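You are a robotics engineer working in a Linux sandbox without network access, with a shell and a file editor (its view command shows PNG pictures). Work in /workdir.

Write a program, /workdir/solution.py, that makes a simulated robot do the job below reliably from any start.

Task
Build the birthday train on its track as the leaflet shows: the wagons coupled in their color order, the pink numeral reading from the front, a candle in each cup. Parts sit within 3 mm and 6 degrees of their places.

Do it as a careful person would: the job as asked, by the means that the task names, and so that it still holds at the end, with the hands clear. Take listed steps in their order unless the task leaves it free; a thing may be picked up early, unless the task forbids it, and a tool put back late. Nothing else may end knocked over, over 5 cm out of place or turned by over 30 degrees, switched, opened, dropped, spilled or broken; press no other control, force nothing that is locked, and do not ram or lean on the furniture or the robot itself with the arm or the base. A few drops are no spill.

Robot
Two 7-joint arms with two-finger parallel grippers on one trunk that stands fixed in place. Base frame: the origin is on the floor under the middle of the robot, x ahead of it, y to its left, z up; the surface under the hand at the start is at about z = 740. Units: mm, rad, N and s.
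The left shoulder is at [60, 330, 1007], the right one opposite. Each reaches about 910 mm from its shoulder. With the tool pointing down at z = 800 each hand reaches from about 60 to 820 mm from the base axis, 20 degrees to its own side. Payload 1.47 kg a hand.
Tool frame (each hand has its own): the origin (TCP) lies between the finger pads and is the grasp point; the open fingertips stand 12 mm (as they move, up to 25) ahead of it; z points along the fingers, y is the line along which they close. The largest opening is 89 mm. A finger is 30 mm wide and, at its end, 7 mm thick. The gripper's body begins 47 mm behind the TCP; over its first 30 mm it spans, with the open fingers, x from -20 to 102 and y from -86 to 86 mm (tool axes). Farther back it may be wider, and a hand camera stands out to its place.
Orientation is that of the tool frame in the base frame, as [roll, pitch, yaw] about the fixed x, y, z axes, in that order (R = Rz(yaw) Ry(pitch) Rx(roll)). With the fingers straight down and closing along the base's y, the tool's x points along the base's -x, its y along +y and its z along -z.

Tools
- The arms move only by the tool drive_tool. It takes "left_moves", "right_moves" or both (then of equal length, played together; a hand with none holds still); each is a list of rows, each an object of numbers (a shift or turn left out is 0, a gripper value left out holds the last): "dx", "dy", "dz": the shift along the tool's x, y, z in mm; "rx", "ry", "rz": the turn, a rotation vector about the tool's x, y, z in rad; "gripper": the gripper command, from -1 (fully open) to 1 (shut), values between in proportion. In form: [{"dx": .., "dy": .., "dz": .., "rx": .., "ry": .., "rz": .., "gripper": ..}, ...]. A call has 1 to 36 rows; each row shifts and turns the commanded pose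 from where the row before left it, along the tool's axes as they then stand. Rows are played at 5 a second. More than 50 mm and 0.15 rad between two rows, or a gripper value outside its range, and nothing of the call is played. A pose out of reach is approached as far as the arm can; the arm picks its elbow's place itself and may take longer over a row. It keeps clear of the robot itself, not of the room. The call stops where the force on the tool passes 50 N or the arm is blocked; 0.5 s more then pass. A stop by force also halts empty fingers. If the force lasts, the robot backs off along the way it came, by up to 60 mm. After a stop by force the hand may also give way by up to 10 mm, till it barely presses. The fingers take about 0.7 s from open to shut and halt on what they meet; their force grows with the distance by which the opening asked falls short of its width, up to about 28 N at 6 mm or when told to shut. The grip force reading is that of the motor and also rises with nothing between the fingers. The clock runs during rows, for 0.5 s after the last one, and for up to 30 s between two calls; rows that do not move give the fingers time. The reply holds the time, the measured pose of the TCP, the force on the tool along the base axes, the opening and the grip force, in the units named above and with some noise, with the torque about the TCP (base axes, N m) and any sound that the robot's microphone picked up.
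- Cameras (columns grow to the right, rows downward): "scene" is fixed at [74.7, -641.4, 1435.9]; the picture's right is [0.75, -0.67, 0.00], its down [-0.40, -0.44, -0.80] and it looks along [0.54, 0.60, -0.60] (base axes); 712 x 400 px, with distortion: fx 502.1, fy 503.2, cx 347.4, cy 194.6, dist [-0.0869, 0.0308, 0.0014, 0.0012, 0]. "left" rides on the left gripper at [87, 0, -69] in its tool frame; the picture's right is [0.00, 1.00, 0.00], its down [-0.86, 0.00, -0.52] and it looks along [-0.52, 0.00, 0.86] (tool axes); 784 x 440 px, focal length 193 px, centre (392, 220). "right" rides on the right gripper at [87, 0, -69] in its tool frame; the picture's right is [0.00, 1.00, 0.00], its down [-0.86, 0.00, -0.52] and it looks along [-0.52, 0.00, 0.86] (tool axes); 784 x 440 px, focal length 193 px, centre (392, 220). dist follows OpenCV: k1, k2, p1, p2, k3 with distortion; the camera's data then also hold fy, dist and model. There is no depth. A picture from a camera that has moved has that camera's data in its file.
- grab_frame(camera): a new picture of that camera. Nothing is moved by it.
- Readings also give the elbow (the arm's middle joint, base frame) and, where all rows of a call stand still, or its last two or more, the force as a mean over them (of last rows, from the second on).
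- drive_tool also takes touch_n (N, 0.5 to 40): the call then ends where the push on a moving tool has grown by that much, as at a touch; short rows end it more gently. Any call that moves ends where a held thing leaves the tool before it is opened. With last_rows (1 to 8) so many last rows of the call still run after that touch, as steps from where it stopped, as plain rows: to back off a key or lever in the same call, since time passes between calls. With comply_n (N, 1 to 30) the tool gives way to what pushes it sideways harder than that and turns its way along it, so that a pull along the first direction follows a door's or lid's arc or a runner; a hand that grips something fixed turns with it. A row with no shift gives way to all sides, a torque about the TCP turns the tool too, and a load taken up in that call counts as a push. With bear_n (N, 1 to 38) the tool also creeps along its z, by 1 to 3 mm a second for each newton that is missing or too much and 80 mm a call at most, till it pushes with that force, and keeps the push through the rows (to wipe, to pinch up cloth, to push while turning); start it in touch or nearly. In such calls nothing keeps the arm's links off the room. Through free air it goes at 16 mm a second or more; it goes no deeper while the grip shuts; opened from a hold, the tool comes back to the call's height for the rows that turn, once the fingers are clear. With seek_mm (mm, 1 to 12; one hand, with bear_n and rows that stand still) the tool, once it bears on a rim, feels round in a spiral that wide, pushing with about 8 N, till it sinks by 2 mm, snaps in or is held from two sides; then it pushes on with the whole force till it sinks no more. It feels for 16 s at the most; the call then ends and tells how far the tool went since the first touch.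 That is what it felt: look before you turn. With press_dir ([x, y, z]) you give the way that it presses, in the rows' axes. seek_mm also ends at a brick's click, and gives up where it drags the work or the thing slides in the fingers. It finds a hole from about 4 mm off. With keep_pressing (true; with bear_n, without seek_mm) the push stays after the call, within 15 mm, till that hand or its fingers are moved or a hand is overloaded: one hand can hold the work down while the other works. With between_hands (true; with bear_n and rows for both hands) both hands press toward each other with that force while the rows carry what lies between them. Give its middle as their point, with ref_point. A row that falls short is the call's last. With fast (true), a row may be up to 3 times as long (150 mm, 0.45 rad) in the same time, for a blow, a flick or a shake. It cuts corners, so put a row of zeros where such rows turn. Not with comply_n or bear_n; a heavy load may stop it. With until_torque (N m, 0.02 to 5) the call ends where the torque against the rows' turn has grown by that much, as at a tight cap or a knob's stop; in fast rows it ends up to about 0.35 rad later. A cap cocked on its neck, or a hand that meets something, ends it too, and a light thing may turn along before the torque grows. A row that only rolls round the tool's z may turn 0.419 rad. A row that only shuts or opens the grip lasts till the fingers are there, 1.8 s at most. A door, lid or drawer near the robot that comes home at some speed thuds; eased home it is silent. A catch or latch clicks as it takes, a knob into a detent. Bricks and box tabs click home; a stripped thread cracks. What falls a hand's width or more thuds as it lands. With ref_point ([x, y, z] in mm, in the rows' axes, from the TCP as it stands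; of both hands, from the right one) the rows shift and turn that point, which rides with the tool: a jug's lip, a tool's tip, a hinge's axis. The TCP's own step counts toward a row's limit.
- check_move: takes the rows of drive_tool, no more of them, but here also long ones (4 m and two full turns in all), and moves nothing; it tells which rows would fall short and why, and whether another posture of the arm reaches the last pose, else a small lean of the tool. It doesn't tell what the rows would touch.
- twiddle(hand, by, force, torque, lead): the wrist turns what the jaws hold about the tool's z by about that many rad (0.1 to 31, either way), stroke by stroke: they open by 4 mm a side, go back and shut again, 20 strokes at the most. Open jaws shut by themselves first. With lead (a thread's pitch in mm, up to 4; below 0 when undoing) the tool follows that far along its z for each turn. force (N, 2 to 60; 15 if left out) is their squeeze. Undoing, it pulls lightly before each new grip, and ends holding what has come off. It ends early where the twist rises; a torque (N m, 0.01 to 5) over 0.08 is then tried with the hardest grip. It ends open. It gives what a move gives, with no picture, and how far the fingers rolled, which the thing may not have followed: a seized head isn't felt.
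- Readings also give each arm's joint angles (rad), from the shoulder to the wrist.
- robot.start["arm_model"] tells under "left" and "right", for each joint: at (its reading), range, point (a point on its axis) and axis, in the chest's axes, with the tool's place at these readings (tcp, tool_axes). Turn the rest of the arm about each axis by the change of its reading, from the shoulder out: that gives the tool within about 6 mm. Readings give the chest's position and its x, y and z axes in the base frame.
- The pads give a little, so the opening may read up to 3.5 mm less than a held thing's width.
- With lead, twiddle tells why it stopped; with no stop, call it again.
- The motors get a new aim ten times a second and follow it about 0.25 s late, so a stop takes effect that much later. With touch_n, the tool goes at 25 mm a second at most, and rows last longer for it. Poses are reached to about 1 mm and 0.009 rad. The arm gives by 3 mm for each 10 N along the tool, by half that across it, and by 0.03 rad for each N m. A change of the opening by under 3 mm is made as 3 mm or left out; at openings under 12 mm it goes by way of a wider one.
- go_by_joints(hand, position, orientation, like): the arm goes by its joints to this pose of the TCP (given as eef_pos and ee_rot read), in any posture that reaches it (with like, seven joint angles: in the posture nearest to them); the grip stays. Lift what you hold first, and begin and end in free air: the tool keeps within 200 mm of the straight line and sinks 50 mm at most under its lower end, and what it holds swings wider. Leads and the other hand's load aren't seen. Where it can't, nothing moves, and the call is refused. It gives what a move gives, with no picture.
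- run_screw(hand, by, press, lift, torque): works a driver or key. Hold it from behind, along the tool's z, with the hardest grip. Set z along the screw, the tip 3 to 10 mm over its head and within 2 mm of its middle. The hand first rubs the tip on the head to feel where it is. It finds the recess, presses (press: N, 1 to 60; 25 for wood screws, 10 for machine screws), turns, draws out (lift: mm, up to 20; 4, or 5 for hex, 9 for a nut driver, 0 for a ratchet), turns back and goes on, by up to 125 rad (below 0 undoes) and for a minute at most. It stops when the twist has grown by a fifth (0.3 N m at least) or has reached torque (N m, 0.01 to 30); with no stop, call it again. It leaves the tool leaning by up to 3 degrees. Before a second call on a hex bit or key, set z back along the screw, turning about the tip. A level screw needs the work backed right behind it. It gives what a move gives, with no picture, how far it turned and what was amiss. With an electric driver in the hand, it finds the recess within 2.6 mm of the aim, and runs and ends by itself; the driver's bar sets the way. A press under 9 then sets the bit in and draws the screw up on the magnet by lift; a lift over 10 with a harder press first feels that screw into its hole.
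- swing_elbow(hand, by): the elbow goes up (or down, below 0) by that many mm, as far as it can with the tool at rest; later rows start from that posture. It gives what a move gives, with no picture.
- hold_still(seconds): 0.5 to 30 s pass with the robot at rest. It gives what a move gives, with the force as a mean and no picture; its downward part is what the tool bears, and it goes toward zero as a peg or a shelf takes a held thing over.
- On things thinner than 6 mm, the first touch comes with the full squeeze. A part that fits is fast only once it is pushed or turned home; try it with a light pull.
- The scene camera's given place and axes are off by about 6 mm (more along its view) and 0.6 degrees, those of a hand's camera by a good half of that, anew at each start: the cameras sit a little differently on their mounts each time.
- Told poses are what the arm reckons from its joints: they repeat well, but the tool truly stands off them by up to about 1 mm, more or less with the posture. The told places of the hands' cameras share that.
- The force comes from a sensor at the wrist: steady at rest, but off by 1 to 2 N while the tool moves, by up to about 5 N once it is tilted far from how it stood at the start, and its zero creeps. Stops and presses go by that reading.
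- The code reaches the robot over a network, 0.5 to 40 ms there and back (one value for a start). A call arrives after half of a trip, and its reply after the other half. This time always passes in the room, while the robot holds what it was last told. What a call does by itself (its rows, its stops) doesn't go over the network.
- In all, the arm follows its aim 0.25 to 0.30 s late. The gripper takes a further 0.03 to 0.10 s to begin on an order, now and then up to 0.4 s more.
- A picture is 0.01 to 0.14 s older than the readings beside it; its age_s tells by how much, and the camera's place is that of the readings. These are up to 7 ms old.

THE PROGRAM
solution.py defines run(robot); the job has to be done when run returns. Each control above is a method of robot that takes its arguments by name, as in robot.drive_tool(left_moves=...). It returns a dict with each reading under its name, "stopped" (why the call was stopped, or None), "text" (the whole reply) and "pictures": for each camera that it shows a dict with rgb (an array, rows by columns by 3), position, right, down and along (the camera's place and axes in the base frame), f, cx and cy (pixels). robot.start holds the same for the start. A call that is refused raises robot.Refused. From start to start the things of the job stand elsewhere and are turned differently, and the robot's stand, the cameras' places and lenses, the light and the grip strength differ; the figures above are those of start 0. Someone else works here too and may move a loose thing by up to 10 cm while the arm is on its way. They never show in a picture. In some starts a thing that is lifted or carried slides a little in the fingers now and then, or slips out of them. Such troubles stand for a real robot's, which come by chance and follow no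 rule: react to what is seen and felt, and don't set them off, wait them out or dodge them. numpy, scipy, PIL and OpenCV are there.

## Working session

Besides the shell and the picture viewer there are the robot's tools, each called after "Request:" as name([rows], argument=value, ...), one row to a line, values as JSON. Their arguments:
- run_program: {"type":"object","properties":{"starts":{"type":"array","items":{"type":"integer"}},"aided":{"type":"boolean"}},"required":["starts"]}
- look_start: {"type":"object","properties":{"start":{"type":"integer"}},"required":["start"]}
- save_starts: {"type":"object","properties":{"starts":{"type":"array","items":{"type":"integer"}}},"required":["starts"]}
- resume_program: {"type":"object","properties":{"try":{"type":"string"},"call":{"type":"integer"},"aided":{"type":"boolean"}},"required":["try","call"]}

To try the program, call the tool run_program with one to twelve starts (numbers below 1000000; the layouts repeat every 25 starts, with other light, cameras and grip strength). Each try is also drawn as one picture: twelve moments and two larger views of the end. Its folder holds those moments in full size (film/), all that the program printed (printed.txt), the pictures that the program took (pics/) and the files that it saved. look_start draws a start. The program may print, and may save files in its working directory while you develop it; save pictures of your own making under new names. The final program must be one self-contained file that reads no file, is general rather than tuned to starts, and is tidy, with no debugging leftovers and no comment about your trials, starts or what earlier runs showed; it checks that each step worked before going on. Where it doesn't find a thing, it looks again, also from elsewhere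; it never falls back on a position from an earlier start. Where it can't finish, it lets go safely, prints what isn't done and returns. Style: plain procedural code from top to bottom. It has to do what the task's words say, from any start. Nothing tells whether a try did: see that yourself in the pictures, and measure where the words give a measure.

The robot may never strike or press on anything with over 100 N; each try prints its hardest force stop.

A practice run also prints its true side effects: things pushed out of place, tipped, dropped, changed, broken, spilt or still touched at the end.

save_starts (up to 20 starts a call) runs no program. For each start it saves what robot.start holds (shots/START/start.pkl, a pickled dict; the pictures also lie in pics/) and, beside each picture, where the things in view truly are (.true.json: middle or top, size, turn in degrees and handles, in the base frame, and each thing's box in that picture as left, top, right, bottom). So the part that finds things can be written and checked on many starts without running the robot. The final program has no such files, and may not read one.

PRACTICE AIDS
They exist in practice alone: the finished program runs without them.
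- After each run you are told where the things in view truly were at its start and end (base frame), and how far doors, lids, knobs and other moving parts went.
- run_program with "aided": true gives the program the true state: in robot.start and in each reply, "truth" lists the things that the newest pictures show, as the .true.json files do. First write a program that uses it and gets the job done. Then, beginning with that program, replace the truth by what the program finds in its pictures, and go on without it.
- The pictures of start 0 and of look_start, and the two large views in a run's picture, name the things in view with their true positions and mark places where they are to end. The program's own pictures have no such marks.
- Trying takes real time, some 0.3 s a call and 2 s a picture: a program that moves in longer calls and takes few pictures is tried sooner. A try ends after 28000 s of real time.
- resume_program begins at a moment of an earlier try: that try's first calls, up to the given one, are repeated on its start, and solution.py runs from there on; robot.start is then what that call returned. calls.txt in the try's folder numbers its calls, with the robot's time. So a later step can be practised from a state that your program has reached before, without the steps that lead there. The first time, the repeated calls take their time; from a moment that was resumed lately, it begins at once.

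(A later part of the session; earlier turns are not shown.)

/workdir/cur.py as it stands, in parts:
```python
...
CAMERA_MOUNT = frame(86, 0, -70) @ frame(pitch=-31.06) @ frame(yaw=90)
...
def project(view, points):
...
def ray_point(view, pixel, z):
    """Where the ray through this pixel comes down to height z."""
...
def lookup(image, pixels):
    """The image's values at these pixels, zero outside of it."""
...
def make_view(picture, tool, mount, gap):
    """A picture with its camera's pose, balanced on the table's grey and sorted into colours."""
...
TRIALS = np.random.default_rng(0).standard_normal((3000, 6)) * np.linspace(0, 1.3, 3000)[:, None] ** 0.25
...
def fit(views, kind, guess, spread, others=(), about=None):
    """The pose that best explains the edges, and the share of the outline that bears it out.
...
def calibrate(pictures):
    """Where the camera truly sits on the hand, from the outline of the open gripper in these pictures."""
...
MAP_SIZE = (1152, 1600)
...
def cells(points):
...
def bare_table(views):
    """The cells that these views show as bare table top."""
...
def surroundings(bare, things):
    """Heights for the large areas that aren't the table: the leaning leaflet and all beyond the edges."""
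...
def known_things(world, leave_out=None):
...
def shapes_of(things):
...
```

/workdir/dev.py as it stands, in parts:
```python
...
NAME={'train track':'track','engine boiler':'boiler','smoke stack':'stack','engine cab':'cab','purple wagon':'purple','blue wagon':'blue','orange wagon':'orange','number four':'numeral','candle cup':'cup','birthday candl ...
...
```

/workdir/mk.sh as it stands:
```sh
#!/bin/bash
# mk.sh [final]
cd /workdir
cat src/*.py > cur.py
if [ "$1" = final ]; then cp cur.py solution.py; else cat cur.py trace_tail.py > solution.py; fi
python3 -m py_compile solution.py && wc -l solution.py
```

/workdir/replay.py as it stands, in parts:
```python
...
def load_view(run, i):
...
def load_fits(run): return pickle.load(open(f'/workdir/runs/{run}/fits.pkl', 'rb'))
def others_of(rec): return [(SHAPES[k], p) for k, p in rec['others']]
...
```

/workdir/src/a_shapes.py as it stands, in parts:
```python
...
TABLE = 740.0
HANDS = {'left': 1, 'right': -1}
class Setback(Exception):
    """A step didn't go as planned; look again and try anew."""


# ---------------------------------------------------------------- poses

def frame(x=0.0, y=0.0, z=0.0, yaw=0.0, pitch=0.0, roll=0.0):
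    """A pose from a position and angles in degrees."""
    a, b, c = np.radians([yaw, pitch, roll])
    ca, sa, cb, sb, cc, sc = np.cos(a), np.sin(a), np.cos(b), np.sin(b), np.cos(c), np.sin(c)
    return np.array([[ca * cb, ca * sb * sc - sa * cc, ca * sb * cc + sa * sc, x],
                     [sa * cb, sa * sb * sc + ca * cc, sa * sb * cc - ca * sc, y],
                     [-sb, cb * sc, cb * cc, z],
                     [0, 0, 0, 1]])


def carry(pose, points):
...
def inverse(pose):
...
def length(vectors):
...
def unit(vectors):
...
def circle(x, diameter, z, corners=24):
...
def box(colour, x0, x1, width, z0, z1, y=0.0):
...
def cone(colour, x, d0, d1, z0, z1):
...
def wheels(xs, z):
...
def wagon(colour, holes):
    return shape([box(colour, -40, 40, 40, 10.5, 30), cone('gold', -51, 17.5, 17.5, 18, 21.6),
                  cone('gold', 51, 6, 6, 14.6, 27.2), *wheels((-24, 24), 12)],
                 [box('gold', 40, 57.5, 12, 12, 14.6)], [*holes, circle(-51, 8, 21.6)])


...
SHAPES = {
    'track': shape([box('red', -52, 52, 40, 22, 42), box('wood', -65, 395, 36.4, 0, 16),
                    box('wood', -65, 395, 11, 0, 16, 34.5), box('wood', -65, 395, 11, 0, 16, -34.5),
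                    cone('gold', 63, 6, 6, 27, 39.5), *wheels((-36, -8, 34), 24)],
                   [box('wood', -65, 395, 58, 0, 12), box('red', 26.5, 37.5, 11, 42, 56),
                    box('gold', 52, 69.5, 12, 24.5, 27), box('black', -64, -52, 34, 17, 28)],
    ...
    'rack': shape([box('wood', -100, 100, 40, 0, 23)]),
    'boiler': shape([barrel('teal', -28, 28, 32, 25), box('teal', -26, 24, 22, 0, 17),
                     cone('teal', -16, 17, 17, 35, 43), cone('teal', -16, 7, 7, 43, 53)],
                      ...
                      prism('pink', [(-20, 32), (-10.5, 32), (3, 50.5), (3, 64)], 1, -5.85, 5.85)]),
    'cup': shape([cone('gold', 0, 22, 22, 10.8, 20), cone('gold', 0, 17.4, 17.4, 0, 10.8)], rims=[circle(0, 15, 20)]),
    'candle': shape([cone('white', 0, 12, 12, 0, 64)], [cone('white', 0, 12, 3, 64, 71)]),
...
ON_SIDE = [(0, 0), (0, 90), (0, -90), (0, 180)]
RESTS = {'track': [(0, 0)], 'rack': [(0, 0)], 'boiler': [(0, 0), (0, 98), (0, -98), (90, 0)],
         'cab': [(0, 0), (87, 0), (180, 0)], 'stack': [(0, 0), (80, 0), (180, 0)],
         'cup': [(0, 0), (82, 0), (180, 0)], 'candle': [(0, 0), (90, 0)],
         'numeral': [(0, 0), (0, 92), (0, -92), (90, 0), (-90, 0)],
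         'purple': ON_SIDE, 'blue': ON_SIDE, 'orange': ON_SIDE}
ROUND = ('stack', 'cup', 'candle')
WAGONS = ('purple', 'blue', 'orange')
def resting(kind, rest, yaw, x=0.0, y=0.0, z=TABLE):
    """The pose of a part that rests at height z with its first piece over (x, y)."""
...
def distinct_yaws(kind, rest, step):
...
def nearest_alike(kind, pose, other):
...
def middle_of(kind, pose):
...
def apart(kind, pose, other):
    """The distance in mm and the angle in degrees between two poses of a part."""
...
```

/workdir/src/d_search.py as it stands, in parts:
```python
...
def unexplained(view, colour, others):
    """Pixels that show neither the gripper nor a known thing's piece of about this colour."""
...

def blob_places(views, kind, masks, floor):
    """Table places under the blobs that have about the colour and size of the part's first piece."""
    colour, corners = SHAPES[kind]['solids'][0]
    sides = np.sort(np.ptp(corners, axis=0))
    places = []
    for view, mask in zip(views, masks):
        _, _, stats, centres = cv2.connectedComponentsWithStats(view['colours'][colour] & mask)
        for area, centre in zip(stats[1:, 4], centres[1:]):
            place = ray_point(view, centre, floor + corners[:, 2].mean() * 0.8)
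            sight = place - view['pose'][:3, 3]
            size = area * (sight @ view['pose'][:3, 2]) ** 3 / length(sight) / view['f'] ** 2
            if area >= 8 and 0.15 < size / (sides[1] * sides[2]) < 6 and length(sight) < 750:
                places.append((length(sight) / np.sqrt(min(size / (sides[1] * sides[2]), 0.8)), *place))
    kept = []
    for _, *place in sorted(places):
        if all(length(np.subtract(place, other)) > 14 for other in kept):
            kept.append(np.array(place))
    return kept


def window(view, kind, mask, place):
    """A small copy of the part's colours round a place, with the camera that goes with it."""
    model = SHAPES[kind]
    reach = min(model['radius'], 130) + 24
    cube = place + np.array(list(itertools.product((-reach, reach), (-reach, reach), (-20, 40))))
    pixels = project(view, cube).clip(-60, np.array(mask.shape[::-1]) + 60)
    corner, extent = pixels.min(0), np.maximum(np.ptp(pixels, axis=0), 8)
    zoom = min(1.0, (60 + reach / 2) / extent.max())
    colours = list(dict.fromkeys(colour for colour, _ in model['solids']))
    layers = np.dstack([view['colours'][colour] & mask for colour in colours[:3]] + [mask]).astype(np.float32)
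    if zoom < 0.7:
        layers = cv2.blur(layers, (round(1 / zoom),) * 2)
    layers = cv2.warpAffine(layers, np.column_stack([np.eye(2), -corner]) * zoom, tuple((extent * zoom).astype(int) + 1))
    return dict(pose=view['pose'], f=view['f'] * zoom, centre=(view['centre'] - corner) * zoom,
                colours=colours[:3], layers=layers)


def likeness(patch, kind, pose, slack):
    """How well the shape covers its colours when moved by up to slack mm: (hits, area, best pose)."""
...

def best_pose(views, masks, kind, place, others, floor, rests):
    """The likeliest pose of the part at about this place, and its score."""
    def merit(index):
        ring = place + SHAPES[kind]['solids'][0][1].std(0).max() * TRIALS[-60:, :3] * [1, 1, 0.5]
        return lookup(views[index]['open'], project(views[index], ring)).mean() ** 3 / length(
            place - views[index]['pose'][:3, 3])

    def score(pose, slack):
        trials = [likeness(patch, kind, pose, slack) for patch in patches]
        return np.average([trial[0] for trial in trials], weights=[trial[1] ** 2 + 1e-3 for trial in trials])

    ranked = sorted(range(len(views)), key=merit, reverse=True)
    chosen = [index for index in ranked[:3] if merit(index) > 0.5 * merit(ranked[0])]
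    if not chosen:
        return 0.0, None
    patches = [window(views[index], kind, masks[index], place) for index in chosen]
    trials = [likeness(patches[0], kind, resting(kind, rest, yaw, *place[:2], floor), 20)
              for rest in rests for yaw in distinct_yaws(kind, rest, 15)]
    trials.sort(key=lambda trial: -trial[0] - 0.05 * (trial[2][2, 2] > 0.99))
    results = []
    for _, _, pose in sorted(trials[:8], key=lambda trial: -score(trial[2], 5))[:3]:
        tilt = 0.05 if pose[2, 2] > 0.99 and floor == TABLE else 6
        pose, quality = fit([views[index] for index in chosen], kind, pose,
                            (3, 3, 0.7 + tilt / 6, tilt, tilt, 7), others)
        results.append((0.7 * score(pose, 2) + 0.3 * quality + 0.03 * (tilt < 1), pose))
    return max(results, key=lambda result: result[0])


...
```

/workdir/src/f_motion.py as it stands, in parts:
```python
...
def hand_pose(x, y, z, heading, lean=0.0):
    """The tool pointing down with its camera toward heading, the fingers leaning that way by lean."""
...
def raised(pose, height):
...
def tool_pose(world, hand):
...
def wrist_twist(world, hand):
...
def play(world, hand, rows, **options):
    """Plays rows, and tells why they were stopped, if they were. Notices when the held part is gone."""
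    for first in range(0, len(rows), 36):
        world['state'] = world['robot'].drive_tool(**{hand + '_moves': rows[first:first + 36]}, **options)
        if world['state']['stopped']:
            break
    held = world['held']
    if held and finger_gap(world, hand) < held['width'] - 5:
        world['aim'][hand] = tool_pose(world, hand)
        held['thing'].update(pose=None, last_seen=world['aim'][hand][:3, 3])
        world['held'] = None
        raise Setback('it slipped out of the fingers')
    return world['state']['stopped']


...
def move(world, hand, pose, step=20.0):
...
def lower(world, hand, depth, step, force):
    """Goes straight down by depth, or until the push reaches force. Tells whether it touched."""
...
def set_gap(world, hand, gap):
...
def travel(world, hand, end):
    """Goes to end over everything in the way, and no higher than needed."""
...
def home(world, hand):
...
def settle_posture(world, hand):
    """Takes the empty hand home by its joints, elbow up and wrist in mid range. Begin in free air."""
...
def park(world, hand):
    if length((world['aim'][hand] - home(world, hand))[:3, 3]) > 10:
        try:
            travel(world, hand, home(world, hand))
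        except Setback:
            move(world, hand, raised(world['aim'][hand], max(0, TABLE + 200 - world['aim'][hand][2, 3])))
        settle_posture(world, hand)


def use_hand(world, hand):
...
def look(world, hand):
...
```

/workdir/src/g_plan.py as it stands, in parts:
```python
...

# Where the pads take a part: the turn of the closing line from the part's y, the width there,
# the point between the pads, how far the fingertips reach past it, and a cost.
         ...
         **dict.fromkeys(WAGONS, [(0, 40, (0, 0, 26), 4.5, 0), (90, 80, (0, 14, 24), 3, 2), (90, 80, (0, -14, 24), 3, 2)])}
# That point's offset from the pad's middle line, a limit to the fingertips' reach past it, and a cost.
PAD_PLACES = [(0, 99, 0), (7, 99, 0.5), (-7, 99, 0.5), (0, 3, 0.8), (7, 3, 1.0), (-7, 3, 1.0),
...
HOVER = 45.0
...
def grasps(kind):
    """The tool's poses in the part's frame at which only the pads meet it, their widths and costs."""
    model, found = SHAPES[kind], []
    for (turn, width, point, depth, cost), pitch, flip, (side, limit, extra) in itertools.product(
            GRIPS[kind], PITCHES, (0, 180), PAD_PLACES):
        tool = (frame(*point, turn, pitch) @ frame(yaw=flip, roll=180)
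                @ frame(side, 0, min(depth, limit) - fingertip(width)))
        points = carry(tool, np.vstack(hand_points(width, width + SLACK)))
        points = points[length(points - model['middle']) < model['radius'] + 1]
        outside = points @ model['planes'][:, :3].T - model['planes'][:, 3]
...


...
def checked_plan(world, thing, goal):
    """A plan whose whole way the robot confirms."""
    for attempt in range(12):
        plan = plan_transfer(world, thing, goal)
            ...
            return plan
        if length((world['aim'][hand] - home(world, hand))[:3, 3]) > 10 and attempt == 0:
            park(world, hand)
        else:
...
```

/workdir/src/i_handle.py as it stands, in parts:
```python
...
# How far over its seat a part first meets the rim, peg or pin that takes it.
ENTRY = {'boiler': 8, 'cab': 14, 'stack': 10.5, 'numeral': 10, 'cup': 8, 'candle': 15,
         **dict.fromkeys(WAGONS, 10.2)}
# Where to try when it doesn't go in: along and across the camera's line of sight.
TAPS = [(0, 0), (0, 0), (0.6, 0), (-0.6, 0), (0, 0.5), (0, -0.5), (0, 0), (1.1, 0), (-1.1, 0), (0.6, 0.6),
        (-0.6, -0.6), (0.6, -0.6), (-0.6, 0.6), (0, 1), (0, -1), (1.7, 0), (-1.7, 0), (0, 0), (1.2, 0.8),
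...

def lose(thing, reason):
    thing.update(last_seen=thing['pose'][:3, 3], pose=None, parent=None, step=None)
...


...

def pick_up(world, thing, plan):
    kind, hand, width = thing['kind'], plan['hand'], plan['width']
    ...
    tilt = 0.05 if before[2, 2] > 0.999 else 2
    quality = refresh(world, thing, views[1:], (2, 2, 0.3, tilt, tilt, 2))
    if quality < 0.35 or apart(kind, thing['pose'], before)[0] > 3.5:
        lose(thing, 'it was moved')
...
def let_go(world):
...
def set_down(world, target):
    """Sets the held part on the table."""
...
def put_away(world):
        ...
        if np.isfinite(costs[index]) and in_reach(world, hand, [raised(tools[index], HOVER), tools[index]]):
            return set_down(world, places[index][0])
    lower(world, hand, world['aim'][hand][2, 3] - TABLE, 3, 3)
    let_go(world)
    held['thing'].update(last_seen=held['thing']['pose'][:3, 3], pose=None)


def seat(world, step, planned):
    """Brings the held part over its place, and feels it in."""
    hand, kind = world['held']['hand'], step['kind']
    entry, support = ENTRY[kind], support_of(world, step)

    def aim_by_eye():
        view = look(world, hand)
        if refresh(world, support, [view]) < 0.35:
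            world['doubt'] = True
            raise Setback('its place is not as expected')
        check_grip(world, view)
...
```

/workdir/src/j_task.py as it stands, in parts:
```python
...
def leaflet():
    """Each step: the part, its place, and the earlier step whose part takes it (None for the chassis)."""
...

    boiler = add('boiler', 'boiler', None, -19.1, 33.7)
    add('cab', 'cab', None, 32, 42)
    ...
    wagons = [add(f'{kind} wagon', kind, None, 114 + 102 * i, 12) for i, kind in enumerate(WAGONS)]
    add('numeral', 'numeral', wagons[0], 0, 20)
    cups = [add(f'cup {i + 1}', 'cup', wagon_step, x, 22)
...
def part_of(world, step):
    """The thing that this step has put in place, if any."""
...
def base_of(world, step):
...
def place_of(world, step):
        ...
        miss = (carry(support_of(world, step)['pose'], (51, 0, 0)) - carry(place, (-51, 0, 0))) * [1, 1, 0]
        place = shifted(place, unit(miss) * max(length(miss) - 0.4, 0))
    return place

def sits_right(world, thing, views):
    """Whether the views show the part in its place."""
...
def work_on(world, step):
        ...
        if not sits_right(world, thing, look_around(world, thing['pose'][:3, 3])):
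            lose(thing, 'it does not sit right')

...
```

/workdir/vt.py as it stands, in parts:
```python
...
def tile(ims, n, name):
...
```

View /workdir/view/a.png

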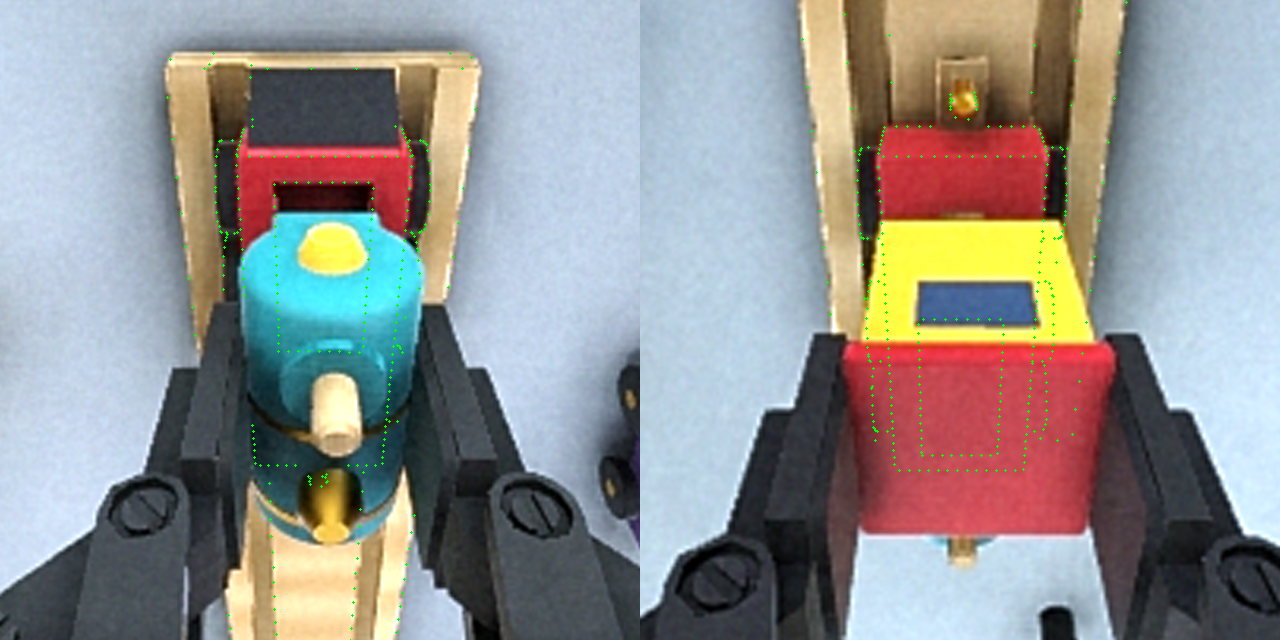

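```bash
cd /workdir && python3 - <<'EOF'
def sub(p, pairs):
    s=open(p).read()
    for a,b in pairs:
        assert a in s, (p,a)
        s=s.replace(a,b)
    open(p,'w').write(s)
sub('src/a_shapes.py',[("-65, 395","-66, 394"),("wheels((-36, -8, 34), 24)","wheels((-35, -9, 33.5), 23.5)"),
 ("box(colour, -40, 40, 40, 10.5, 30)","box(colour, -40, 40, 40, 11.2, 30)"),
 ("box('teal', -26, 24, 22, 0, 17)","box('teal', -25.6, 23.6, 22.3, 0, 17)"),
 ("cone('gold', 0, 22, 22, 10.8, 20), cone('gold', 0, 17.4, 17.4, 0, 10.8)], rims=[circle(0, 15, 20)]","cone('gold', 0, 22, 22, 11, 20), cone('gold', 0, 16.2, 16.2, 0, 11)], rims=[circle(0, 14.7, 20)]"),
 ("(0, 98), (0, -98)","(0, 86), (0, -86)")])
sub('src/j_task.py',[("-19.1, 33.7","-19.6, 33.7"),("wagons[0], 0, 20","wagons[0], 0, 22"),("unit(miss) * max(length(miss) - 0.4, 0)","0.6 * miss")])
sub('src/i_handle.py',[("'numeral': 10,","'numeral': 8,")])
s=open('src/d_search.py').read()
a=s.index('def blob_places'); b=s.index('def window'); c=s.index('def best_pose')
blob='''def blob_places(views, kind, masks, tumbled):
    """Where blobs of about the colour and size of the part's first piece lie.

    That is just over the table, or for a tumbled part at the height on which the views agree.
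    """
    colour, corners = SHAPES[kind]['solids'][0]
    sides = np.sort(np.ptp(corners, axis=0))
    coloured = [view['colours'][colour] & mask for view, mask in zip(views, masks)]
    blurred = [cv2.blur(pixels * np.float32(1), (9, 9)) for pixels in coloured] if tumbled else []
    heights = range(6, 110, 2) if tumbled else [corners[:, 2].mean() * 0.8]
    places = []
    for view, pixels in zip(views, coloured):
        _, _, stats, centres = cv2.connectedComponentsWithStats(pixels)
        for area, centre in zip(stats[1:, 4], centres[1:]):
            if area < 8:
                continue
            ray = np.array([ray_point(view, centre, TABLE + height) for height in heights])
            support = sum((lookup(blur, project(other, ray))[:, 0] for other, blur in zip(views, blurred)
                           if other is not view), np.zeros(len(ray)))
            place = ray[gaussian_filter1d(support, 3).argmax()]
            sight = place - view['pose'][:3, 3]
            size = area * (sight @ view['pose'][:3, 2]) ** 3 / length(sight) / view['f'] ** 2 / (sides[1] * sides[2])
            if 0.15 < size < 6 and length(sight) < 750 and (support.max() > 0.4 or not tumbled):
                places.append((length(sight) / np.sqrt(min(size, 0.8)), *place))
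    kept = []
    for _, *place in sorted(places):
        if all(length(np.subtract(place, other)) > 14 for other in kept):
            kept.append(np.array(place))
    return kept


'''
rest='''def resting_poses(kind, place):
    """For each way to rest on the table, the part's poses at this place."""
    return [[resting(kind, rest, yaw, *place[:2]) for yaw in distinct_yaws(kind, rest, 15)] for rest in RESTS[kind]]


def tumbled_poses(kind, place):
    """The part turned every way round this place."""
    poses = np.tile(np.eye(4), (300 if kind in ROUND else 500 if kind == 'cab' else 1600, 1, 1))
    poses[:, :3, :3] = Rotation.from_quat(TRIALS[-len(poses):, :4]).as_matrix()
    return frame(*place) @ poses @ frame(*-SHAPES[kind]['solids'][0][1].mean(0))


def best_pose(views, masks, kind, place, others, tumbled):
    """The score and pose of the best match for the part at about this place."""
    def merit(index):
        ring = place + SHAPES[kind]['solids'][0][1].std(0).max() * TRIALS[-60:, :3] * [1, 1, 0.5]
        return lookup(views[index]['open'], project(views[index], ring)).mean() ** 3 / length(
            place - views[index]['pose'][:3, 3])

    def cover(pose, slack):
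        trials = [likeness(patch, kind, pose, slack) for patch in patches]
        return np.average([trial[0] for trial in trials], weights=[trial[1] ** 2 + 1e-3 for trial in trials])

    ranked = sorted(range(len(views)), key=merit, reverse=True)
    chosen = [index for index in ranked[:3] if merit(index) > 0.5 * merit(ranked[0])]
    if not chosen:
        return 0.0, None
    patches = [window(views[index], kind, masks[index], place) for index in chosen]
    leaders = []
    for poses in [tumbled_poses(kind, place)] if tumbled else resting_poses(kind, place):
        trials = best_first([likeness(patches[0], kind, pose, 20) for pose in poses])[:80 if tumbled else 5]
        leaders += best_first([(cover(pose, 6), pose) for _, _, pose in trials])[:8 if tumbled else 2]
    results = [(0.0, None)]
    for rough, pose in leaders:
        if rough > max(best_first(leaders)[0][0] - 0.2, 0.15):
            upright = pose[2, 2] > 0.999 and not tumbled
            tilt = 0.05 if upright else 6
            for spread in [(4, 4, 4, 12, 12, 12)] * tumbled + [(3, 3, 0.7 if upright else 1.7, tilt, tilt, 7)]:
                pose, quality = fit([views[index] for index in chosen], kind, pose, spread, others)
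            sunk = max(TABLE - 2.5 - carry(pose, SHAPES[kind]['points'])[:, 2].min(), 0)
            results.append((0.5 * cover(pose, 2) + 0.5 * quality + 0.03 * upright - 0.02 * (tumbled + sunk), pose))
    return best_first(results)[0]


def best_first(results):
    return sorted(results, key=lambda result: -result[0])


def search(views, kind, others, allowed, tumbled=False):
    """Scores and poses, best first, of the parts of this kind that the views show where allowed(place) holds."""
    masks = [unexplained(view, SHAPES[kind]['solids'][0][0], others) for view in views]
    places = [place for place in blob_places(views, kind, masks, tumbled) if allowed(place)]
    found = []
    for score, pose in best_first([best_pose(views, masks, kind, place, others, tumbled) for place in places]):
        if score > 0.25 and all(length(middle_of(kind, pose) - middle_of(kind, other)) > 20 for _, other in found):
            found.append((score, pose))
    return found
'''
open('src/d_search.py','w').write(s[:a]+blob+s[b:c]+rest)
EOF
./mk.sh; cat > t_search.py <<'EOF'
import sys, collections
from replay import *
NAMES={v:k for k,v in NAME.items()}
def judge(kind,pose,truth):
    c=[t for t in truth if NAME.get(t['name'])==kind]
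    if not c: return None
    m=carry(pose,{'track':(164,0,0),'boiler':(-3,0,26.5)}.get(kind,SHAPES[kind]['middle'])); t=min(c,key=lambda t:length(m[:2]-t['centre'][:2]))
    d=length(m[:2]-t['centre'][:2]); tilt=np.degrees(np.arccos(np.clip(pose[2,2],-1,1))); dy=(np.degrees(np.arctan2(pose[1,0],pose[0,0]))-t['yaw']+180)%360-180
    if kind in ROUND: dy=0
    if kind=='cab': dy=(dy+45)%90-45
    if d>25: return 'false'
    return 'ok' if d<5 and abs(tilt-t['tilt'])<15 and (abs(dy)<8 or t['tilt']>20) else 'WRONG d%.0f tilt%.0f dy%.0f'%(d,tilt,dy)
S=collections.defaultdict(list); t0=time.time()
for run in sys.argv[1:]:
    F=[f for f in load_fits(run) if 'guess' not in f]; cache={}
    for n,f in enumerate(F):
        vs=[cache.get(i) or cache.setdefault(i,load_view(run,i)) for i in f['views']]; kind=f['kind']
        if kind=='rack' or not f['result']: continue
        truth=sum((v['truth'] for v in vs),[])
        if len(vs)==1: m=middle_of(kind,f['result'][0][1]); allowed=lambda p: length((p-m)[:2])<45
        else: allowed=lambda p: 130<p[0]<(860 if -100<p[1]<250 else 990) and abs(p[1])<600
        for s,p in search(vs,kind,others_of(f),allowed):
            j=judge(kind,p,truth); S[kind,min(len(vs),4),(j or '?').split()[0]].append(s)
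            if j and j.startswith('WRONG') and s>0.45: print(run,n,kind,len(vs),round(s,2),j)
        for i in list(cache):
            if i>7: del cache[i]
for k in sorted(S): print(k,len(S[k]),np.round([min(S[k]),np.median(S[k]),max(S[k])],2))
print(time.time()-t0)
EOF
export OMP_NUM_THREADS=1; python3 t_search.py 015_start0 015_start1 015_start2 015_start3 > view/s1.txt & python3 t_search.py 015_start5 015_start6 015_start8 015_start9 > view/s2.txt; wait; paste view/s1.txt view/s2.txt | column -t -s$'\t' | cut -c1-120
```

```text
1561 solution.pybash: column: command not found
```

```bash
cd /workdir && paste view/s1.txt view/s2.txt | expand -t 56 | cut -c1-120
```

```text
015_start0 7 numeral 8 0.51 WRONG d9 tilt87 dy-43       015_start5 0 track 8 0.66 WRONG d25 tilt0 dy-0
015_start2 22 cup 1 0.8 WRONG d1 tilt87 dy0             015_start5 17 cup 1 0.81 WRONG d1 tilt87 dy0
('blue', 1, 'ok') 3 [0.89 0.91 0.91]                    015_start5 18 cup 1 0.82 WRONG d1 tilt87 dy0
('blue', 4, 'ok') 4 [0.83 0.84 0.87]                    ('blue', 1, 'ok') 5 [0.88 0.9  0.94]
('boiler', 1, 'ok') 4 [0.69 0.74 0.78]                  ('blue', 3, 'ok') 1 [0.9 0.9 0.9]
('boiler', 3, 'ok') 1 [0.79 0.79 0.79]                  ('blue', 4, 'false') 1 [0.35 0.35 0.35]
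('boiler', 4, 'ok') 4 [0.66 0.71 0.76]                  ('blue', 4, 'ok') 4 [0.86 0.88 0.91]
('cab', 1, 'ok') 3 [0.84 0.89 0.9 ]                     ('boiler', 1, 'ok') 4 [0.74 0.78 0.8 ]
('cab', 4, 'false') 8 [0.26 0.33 0.44]                  ('boiler', 4, 'WRONG') 1 [0.32 0.32 0.32]
('cab', 4, 'ok') 4 [0.79 0.81 0.89]                     ('boiler', 4, 'ok') 4 [0.7  0.74 0.75]
('cup', 1, 'WRONG') 1 [0.8 0.8 0.8]                     ('cab', 1, 'ok') 4 [0.89 0.92 0.94]
('cup', 1, 'ok') 8 [0.77 0.81 0.86]                     ('cab', 4, 'false') 11 [0.26 0.29 0.51]
('cup', 4, 'false') 55 [0.25 0.37 0.61]                 ('cab', 4, 'ok') 4 [0.85 0.87 0.88]
('cup', 4, 'ok') 16 [0.77 0.84 0.91]                    ('cup', 1, 'WRONG') 2 [0.81 0.81 0.82]
('numeral', 1, 'ok') 3 [0.88 0.89 0.9 ]                 ('cup', 1, 'ok') 14 [0.8  0.83 0.87]
('numeral', 4, 'WRONG') 2 [0.39 0.45 0.51]              ('cup', 4, 'false') 62 [0.27 0.39 0.68]
('numeral', 4, 'ok') 4 [0.9  0.93 0.95]                 ('cup', 4, 'ok') 16 [0.78 0.85 0.9 ]
('orange', 1, 'ok') 3 [0.88 0.88 0.91]                  ('numeral', 1, 'ok') 4 [0.92 0.94 0.97]
('orange', 4, 'ok') 4 [0.79 0.83 0.88]                  ('numeral', 4, 'WRONG') 1 [0.37 0.37 0.37]
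('purple', 1, 'ok') 3 [0.85 0.88 0.89]                  ('numeral', 4, 'ok') 4 [0.87 0.92 0.97]
('purple', 4, 'ok') 4 [0.83 0.89 0.9 ]                  ('orange', 1, 'ok') 4 [0.88 0.9  0.91]
('stack', 1, 'ok') 4 [0.8  0.88 0.91]                   ('orange', 4, 'ok') 4 [0.81 0.83 0.88]
('stack', 3, 'false') 6 [0.31 0.44 0.49]                ('purple', 1, 'ok') 4 [0.85 0.89 0.9 ]
('stack', 3, 'ok') 1 [0.82 0.82 0.82]                   ('purple', 4, 'ok') 4 [0.87 0.93 0.95]
('stack', 4, 'false') 61 [0.25 0.33 0.54]               ('stack', 1, 'ok') 4 [0.92 0.93 0.96]
('stack', 4, 'ok') 4 [0.83 0.89 0.93]                   ('stack', 4, 'false') 66 [0.25 0.35 0.6 ]
('track', 4, 'false') 4 [0.26 0.28 0.69]                ('stack', 4, 'ok') 4 [0.9  0.91 0.94]
('track', 4, 'ok') 4 [0.83 0.86 0.86]                   ('track', 4, 'WRONG') 1 [0.66 0.66 0.66]
88.38553142547607                                       ('track', 4, 'false') 4 [0.29 0.31 0.79]
                                                        ('track', 4, 'ok') 4 [0.84 0.85 0.88]
                                                        96.95182466506958
```

```bash
cd /workdir && cat > src/h_find.py <<'EOF'


# ---------------------------------------------------------------- keeping track of the things

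LOOSE = ['purple', 'blue', 'orange', 'boiler', 'cab', 'numeral', 'stack'] + ['cup'] * 4
CANDLE_SEATS = [frame(x, 0, 6) for x in (-75, -25, 25, 75)]
# Survey poses for the left hand, as x, y, heading and lean; the right hand mirrors them.
SURVEYS = [[(380, 390, 0, 5), (600, 390, 0, 20), (600, 130, 0, 20), (380, 130, 0, 5)],
           [(300, 430, 90, 25), (560, 430, 90, 25), (600, 200, 70, 10), (560, -20, -90, 10), (290, 60, -90, 15)]]
# Search scores that settle it or leave it possible, and the share of an outline that confirms a pose.
SURE, POSSIBLE, CONFIRMED = 0.7, 0.45, 0.4


def new_thing(kind):
    """lead is where to look if its pose is in doubt, step the step that placed it, parent what it sits on."""
    return dict(kind=kind, pose=None, lead=None, step=None, parent=None)


def things_of(world, kind):
    return [thing for thing in world['things'] if thing['kind'] == kind]


def relocate(world, thing, pose):
    """Gives a thing a new pose, and moves along what sits on it."""
    for child in known_things(world):
        if child['parent'] is thing:
            relocate(world, child, pose @ inverse(thing['pose']) @ child['pose'])
    thing['pose'] = pose


def doubt(world, thing):
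    """Notes that a part, and what sits on it, has to be looked for again."""
    for child in known_things(world):
        if child['parent'] is thing:
            doubt(world, child)
    thing.update(lead=middle_of(thing['kind'], thing['pose']), parent=None, step=None)


def refresh(world, thing, views, spread=None):
    """Fits a thing, after what it sits on, to new views. Tells whether they confirm it."""
    if thing['parent'] is not None:
        refresh(world, thing['parent'], views)
    if spread is None:
        play_room = 2.0 if thing['parent'] is None else 1.5 if thing['kind'] in WAGONS else 0.7
        spread = (play_room, play_room, 0.7 if thing['parent'] is None else 0.3, 0.05, 0.05,
                  0.4 if thing['kind'] == 'track' else 1.2)
    held = world['held']
    others = shapes_of(known_things(world, thing))
    if held:
        others.append((SHAPES[held['thing']['kind']], views[-1]['tool'] @ held['pose']))
    pose, quality = fit(views, thing['kind'], thing['pose'], spread, others)
    if quality > CONFIRMED:
        relocate(world, thing, nearest_alike(thing['kind'], pose, thing['pose']))
    return quality > CONFIRMED


def survey_pictures(world, hand, stations):
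    use_hand(world, hand)
    set_gap(world, hand, 89)
    taken = []
    for x, y, heading, lean in stations:
        if attempt(travel, world, hand, hand_pose(x, y * HANDS[hand], TABLE + 260, heading * HANDS[hand], lean)):
            taken.append((world['robot'].grab_frame(camera=hand)['pictures'][hand], tool_pose(world, hand)))
    return taken


def survey(world, stations):
    """Views of the whole table from both hands. The first ones also calibrate the cameras."""
    views = []
    for hand in reversed(HANDS):
        taken = survey_pictures(world, hand, stations)
        if taken and world['mount_quality'][hand] < 0.8:
            mount, quality = calibrate([picture for picture, _ in taken])
            if quality > world['mount_quality'][hand]:
                world['mount'][hand], world['mount_quality'][hand] = mount, quality
        views += [make_view(picture, tool, world['mount'][hand], 89) for picture, tool in taken]
    world['bare'] |= bare_table(views)
    world['surroundings'] = surroundings(world['bare'], known_things(world))
    return views


def search_table(world, views, kind, others, tumbled=False, near=None):
    def allowed(place):
        return world['surroundings'][cells(place)] < 110 and (near is None or length((place - near)[:2]) < 260)

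    return search(views, kind, shapes_of(others), allowed, tumbled)


def take_stock(world, stations, leave_out=None):
    """Finds the track, the rack and the loose parts anew. Returns the views that it took."""
    views = survey(world, stations)
    track, rack = world['things'][:2]
    for thing in (track, rack):
        found = search_table(world, views, thing['kind'], [track] if thing is rack and track['pose'] is not None else [])
        if found and found[0][0] > POSSIBLE:
            pose = found[0][1]
            if thing['pose'] is not None:
                relocate(world, thing, pose @ frame(yaw=180 * (thing is rack and pose[:3, 0] @ rack['pose'][:3, 0] < 0)))
                continue
            thing['pose'] = pose
            for candle, seat in zip(things_of(world, 'candle'), CANDLE_SEATS * (thing is rack)):
                candle.update(pose=pose @ seat, parent=rack)
    loose = [thing for thing in world['things'][2:] if thing['parent'] is None and thing is not leave_out]
    for thing in loose:
        thing.update(pose=None, lead=None)
    for kind in dict.fromkeys(thing['kind'] for thing in loose):
        found = search_table(world, views, kind, known_things(world))
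        for thing, (score, pose) in zip([thing for thing in loose if thing['kind'] == kind], found):
            if score > POSSIBLE:
                thing.update(pose=pose, lead=None if score > SURE and pose[2, 2] > 0.999 else middle_of(kind, pose))
    world['surroundings'] = surroundings(world['bare'], known_things(world))
    return views


def look_around(world, place):
    """Views of a place from three sides, with the hand that is nearer."""
    hand = min(HANDS, key=lambda name: length(world['shoulder'][name] - place))
    use_hand(world, hand)
    set_gap(world, hand, 89)
    outward = place[:2] - world['shoulder'][hand][:2]
    spot = world['shoulder'][hand][:2] + unit(outward) * np.clip(length(outward), 300, 640)
    bearing = np.degrees(np.arctan2(outward[1], outward[0]))
    turns = (110, 0, -110) if wrist_twist(world, hand) < 0 else (-110, 0, 110)
    return [look(world, hand) for turn in turns
            if attempt(travel, world, hand, hand_pose(*spot, TABLE + 160, bearing + turn, 12))]


def neighbours(world, place, reach):
    return [thing for thing in known_things(world)
            if length((carry(thing['pose'], SHAPES[thing['kind']]['points']) - place)[:, :2]).min() < reach]


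def look_closely(world, kind, place, follow_up=True):
    """The score and pose of the best match for a lost part round a place, and the views that show it."""
    views = look_around(world, place)
    for thing in neighbours(world, place, 200):
        refresh(world, thing, views)
    found = search_table(world, views, kind, known_things(world), near=place)
    if not found or found[0][0] < 0.82:
        found += search_table(world, views, kind, known_things(world), tumbled=True, near=place)
    score, pose = best_first([*found, (0.0, None)])[0]
    if follow_up and pose is not None and length((middle_of(kind, pose) - place)[:2]) > 110:
        return best_first([(score - 0.1, pose, views), look_closely(world, kind, middle_of(kind, pose), False)])[0]
    return score, pose, views


def find_again(world, thing):
    """Looks closely where a part was last. If that doesn't settle it, surveys the table for more leads."""
    kind, leads = thing['kind'], [] if thing['lead'] is None else [thing['lead']]
    thing.update(pose=None, lead=None)
    best = (0.0, None, [])
    for stations in [None, *SURVEYS]:
        if stations:
            views = take_stock(world, stations, thing)
            leads = [middle_of(kind, pose) for _, pose in search_table(world, views, kind, known_things(world))]
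        for lead in leads[:3]:
            if best[0] < SURE:
                best = best_first([best, look_closely(world, kind, lead)])[0]
        if best[0] > (POSSIBLE if stations else SURE):
            thing['pose'] = best[1]
            for other in neighbours(world, middle_of(kind, best[1]), 120):
                if other is not thing and other['kind'] not in ('track', 'rack') and not refresh(world, other, best[2]):
                    doubt(world, other)
            return
    raise Impasse('it is nowhere to be seen')
EOF
python3 - <<'EOF'
def sub(p, pairs):
    s=open(p).read()
    for a,b in pairs:
        assert a in s, (p,a)
        s=s.replace(a,b)
    open(p,'w').write(s)
sub('/workdir/src/a_shapes.py',[('''look again and try anew."""
''','''look again and try anew."""


class Impasse(Exception):
    """The job can't be finished."""


def attempt(action, *arguments):
    """Whether the action went through without a setback."""
    try:
        action(*arguments)
    except Setback:
        return False
    return True
''')])
sub('/workdir/src/f_motion.py',[("held['thing'].update(pose=None, last_seen=world['aim'][hand][:3, 3])","held['thing']['lead'] = world['aim'][hand][:3, 3]"),
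('''        try:
            travel(world, hand, home(world, hand))
        except Setback:
            move(world, hand, raised(world['aim'][hand], max(0, TABLE + 200 - world['aim'][hand][2, 3])))
        settle_posture(world, hand)
''','''        if not attempt(travel, world, hand, home(world, hand)):
            attempt(move, world, hand, raised(world['aim'][hand], max(0, TABLE + 200 - world['aim'][hand][2, 3])))
        if world['aim'][hand][2, 3] > TABLE + 180:
            settle_posture(world, hand)
''')])
s=open('/workdir/src/g_plan.py').read()
a=s.index('# Where the pads take'); b=s.index("# That point's offset")
s=s[:a]+'''# Where the pads take a part: the part's axis along which they close, the width there,
# the point between the pads, how far the fingertips reach past it, and a cost.
GRIPS = {'boiler': [('y', 32, (0, 0, 25), 8, 0), ('x', 56, (0, 0, 25), -6.5, 2)],
         'cab': [('y', 40, (0, 0, 44.5), 10.5, 0), ('y', 35.4, (0, 0, 16), 8, 1.5), ('z', 46, (0, 0, 23), 4, 3)],
         'stack': [('y', 25, (0, 0, 27), 8, 0), ('z', 31.3, (0, 0, 15.6), 4, 3)],
         'cup': [('y', 22, (0, 0, 15.5), 4.3, 0), ('z', 20, (0, 0, 10), 4, 3)],
         'candle': [('y', 12, (0, 0, 52), 10, 0), ('y', 12, (0, 0, 20), 4, 2), ('z', 71, (0, 0, 35.5), 4, 3.5)],
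         'numeral': [('y', 12, (3, 0, 40), 10, 0), ('x', 40, (0, 0, 27.5), 8, 0.5), ('z', 64, (8, 0, 32), 4, 3)],
         **dict.fromkeys(WAGONS, [('y', 40, (0, 0, 26), 4.5, 0),
                                  *(('x', 80, (0, y, z), 5, 2) for y in (-14, 14) for z in (17, 24))])}
CLOSING = {'x': frame(yaw=90), 'y': frame(), 'z': frame(roll=90)}
'''+s[b:]
open('/workdir/src/g_plan.py','w').write(s)
sub('/workdir/src/g_plan.py',[("(turn, width, point, depth, cost), pitch","(axis, width, point, depth, cost), pitch"),
("frame(*point, turn, pitch) @ frame(yaw=flip, roll=180)","frame(*point) @ CLOSING[axis] @ frame(pitch=pitch) @ frame(yaw=flip, roll=180)"),
("for attempt in range(12):","for trial in range(12):"),("and attempt == 0:","and trial == 0:")])
s=open('/workdir/src/i_handle.py').read()
a=s.index('def lose'); b=s.index('def pick_up')
s=s[:a]+'''def lose(world, thing, reason):
    doubt(world, thing)
    raise Setback(reason)


def sight(world, thing, view):
    """Fits the part to a view from close above, and gives up the plan if it isn't as expected."""
    kind, before = thing['kind'], thing['pose']
    upright = before[2, 2] > 0.999
    spread = (3, 3, 0.7, 0.05, 0.05, 4) if upright and thing['parent'] is None else (2.5, 2.5, 1, 3, 3, 3)
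    if not refresh(world, thing, [view], spread):
        lose(world, thing, 'it is no longer there')
    if kind in (*WAGONS, 'boiler') and upright:
        others = shapes_of(known_things(world, thing))
        this_way, other_way = (fit([view], kind, thing['pose'] @ frame(yaw=yaw), spread, others)[1] for yaw in (0, 180))
        if other_way > this_way + 0.04:
            lose(world, thing, 'it points the other way')


'''+s[b:]
open('/workdir/src/i_handle.py','w').write(s)
sub('/workdir/src/i_handle.py',[("lose(thing,","lose(world, thing,"),
("""    quality = refresh(world, thing, views[1:], (2, 2, 0.3, tilt, tilt, 2))
    if quality < 0.35 or apart(kind, thing['pose'], before)[0] > 3.5:""","""    confirmed = refresh(world, thing, views[1:], (2, 2, 0.3, tilt, tilt, 2))
    if not confirmed or apart(kind, thing['pose'], before)[0] > 3.5:"""),
("held['thing'].update(last_seen=held['thing']['pose'][:3, 3], pose=None)","doubt(world, held['thing'])"),
("""        if refresh(world, support, [view]) < 0.35:
            world['doubt'] = True
""","""        if not refresh(world, support, [view]):
            world['train_checked'] = False
"""),
("TAPS = [(0, 0), (0, 0), (0.6, 0)","TAPS = [(0, 0), (0, 0), (0.6, 0)")])
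s=open('/workdir/src/j_task.py').read()
a=s.index('def sits_right')
s=s[:a]+'''def is_at(kind, pose, place):
    distance, angle = apart(kind, pose, place)
    return distance < 2.8 and angle < 5.5


def sits_right(world, thing, views):
    """Whether the views show the part in its place."""
    kind, step = thing['kind'], thing['step']
    relocate(world, thing, nearest_alike(kind, place_of(world, step), thing['pose']))
    return refresh(world, thing, views, (1.5, 1.5, 0.7, 2, 2, 2)) and is_at(kind, thing['pose'], place_of(world, step))


def check_train(world, steps):
    """Looks along the whole train, and reopens the steps whose parts aren't in their places."""
    track = things_of(world, 'track')[0]
    for x, stretch in ((50, ('boiler', 'cab', 'stack', 'purple', 'numeral')), (267, ('blue', 'orange', 'cup', 'candle'))):
        views = look_around(world, carry(track['pose'], (x, 0, 40)))
        if not refresh(world, track, views):
            take_stock(world, SURVEYS[0])
            views = look_around(world, carry(track['pose'], (x, 0, 40)))
        for step in steps:
            thing = part_of(world, step)
            if thing and step['kind'] in stretch and not sits_right(world, thing, views):
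                print(f"{step['name']}: it may have left its place")
                doubt(world, thing)
    world['train_checked'] = True


def choose_part(world, step):
    """A part for the step: a missing one first, then one from the table, then one from the rack; the nearest."""
    def order(thing):
        place = thing['lead'] if thing['pose'] is None else thing['pose'][:3, 3]
        return (thing['pose'] is not None and thing['lead'] is None, thing['parent'] is not None,
                0 if place is None else length(place - place_of(world, step)[:3, 3]))

    return min((thing for thing in things_of(world, step['kind']) if thing['step'] is None), key=order)


def work_on(world, step):
    """One leg of a step: takes the part to its place, or to where it can be gripped better."""
    thing = choose_part(world, step)
    if thing['pose'] is None or thing['lead'] is not None:
        return find_again(world, thing)
    if is_at(step['kind'], thing['pose'], place_of(world, step)):
        return thing.update(step=step, parent=base_of(world, step))
    plan = checked_plan(world, thing, place_of(world, step))
    pick_up(world, thing, plan)
    if not plan['final']:
        return set_down(world, plan['target'])
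    seat(world, step, plan['target'])
    let_go(world)
    thing.update(step=step, parent=base_of(world, step))
    if not sits_right(world, thing, [look(world, plan['hand'])]):
        lose(world, thing, 'it may not sit right')


def recover(world):
    """Gets both hands empty and up after a setback."""
    for _ in range(3):
        if world['held']:
            attempt(put_away, world)
    if world['held']:
        attempt(put_down_here, world)
    for hand in HANDS:
        if world['aim'][hand][2, 3] < TABLE + 150:
            attempt(move, world, hand, raised(world['aim'][hand], HOVER), 12)


def build(world, steps):
    """Works on the first open step until none is left, also after a last look along the train."""
    tries = dict.fromkeys((step['name'] for step in steps), 0)
    while True:
        step = next((step for step in steps if not part_of(world, step)), None)
        if step is None and world['finished']:
            return
        try:
            if step is None or not world['train_checked']:
                world['finished'] = step is None
                check_train(world, steps)
                continue
            tries[step['name']] += 1
            if tries[step['name']] > 20:
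                raise Impasse('too many setbacks')
            world['finished'] = False
            work_on(world, step)
        except Setback as setback:
            print(f"{step['name'] if step else 'last look'}: {setback}")
            recover(world)


def new_world(robot):
    chest = np.array(robot.start['chest position'])
    world = dict(robot=robot, state=robot.start, held=None, banned=[], train_checked=True, finished=False,
                 things=[new_thing(kind) for kind in ['track', 'rack', *LOOSE] + ['candle'] * 4],
                 shoulder={hand: chest + robot.start['arm_model'][hand]['point'][1] for hand in HANDS},
                 mount=dict.fromkeys(HANDS, CAMERA_MOUNT), mount_quality=dict.fromkeys(HANDS, 0.0),
                 bare=np.zeros(MAP_SIZE, np.uint8), surroundings=np.zeros(MAP_SIZE, np.uint8))
    world['aim'] = {hand: tool_pose(world, hand) for hand in HANDS}
    return world


def begin(world):
    """Brings the arms into a known posture and finds the things."""
    for hand in [hand for hand in HANDS if not settle_posture(world, hand)]:
        park(world, hand)
    for stations in SURVEYS:
        if any(thing['pose'] is None for thing in world['things']):
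            take_stock(world, stations)
    if things_of(world, 'track')[0]['pose'] is None:
        raise Impasse('the track is nowhere to be seen')


def run(robot):
    world, steps = new_world(robot), leaflet()
    try:
        begin(world)
        build(world, steps)
    except (Impasse, Setback, robot.Refused) as trouble:
        print('Giving up:', trouble)
        recover(world)
    park(world, 'left')
    attempt(travel, world, 'right', hand_pose(330, -100, TABLE + 320, 0))
    undone = [step['name'] for step in steps if not part_of(world, step)]
    print('Not done: ' + ', '.join(undone) if undone else 'The train is built.')
'''
open('/workdir/src/j_task.py','w').write(s)
sub('/workdir/src/i_handle.py',[('''            return set_down(world, places[index][0])
    lower(world, hand, world['aim'][hand][2, 3] - TABLE, 3, 3)
    let_go(world)
    doubt(world, held['thing'])
''','''            set_down(world, places[index][0])
            return doubt(world, held['thing'])
    put_down_here(world)


def put_down_here(world):
    """Lowers the held part onto whatever is below, and lets go."""
    hand, thing = world['held']['hand'], world['held']['thing']
    lower(world, hand, world['aim'][hand][2, 3] - TABLE, 3, 3)
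    thing['lead'] = world['aim'][hand][:3, 3]
    let_go(world)
''')])
EOF
./mk.sh; cat t_plan.py | head -40
```

```text
1641 solution.py
from dev import *
for s in (8,13,0):
    D=pickle.load(open(f'runs/012_start{s}/log.pkl','rb'))
    for p in D['survey'][::3]:
        h=p['hand']; r=posture(np.array([60,330*HANDS[h],1007]),tool_of(p)[None]); j=p['state'][h+'_joint angles']; print(h,np.round([r[0][0],r[1][0],r[2][0]],2),j)
D=pickle.load(open(f'runs/013_start0/log.pkl','rb'))
for p in D['four']+D['rack']:
    h=p['hand']; r=posture(np.array([60,330*HANDS[h],1007]),tool_of(p)[None]); j=p['state'][h+'_joint angles']; print(h,np.round([r[0][0],r[1][0],r[2][0]],2),j)
for k in GRIPS: t=time.time(); print(k,len(grasps(k)[0]),round(time.time()-t,2))
```

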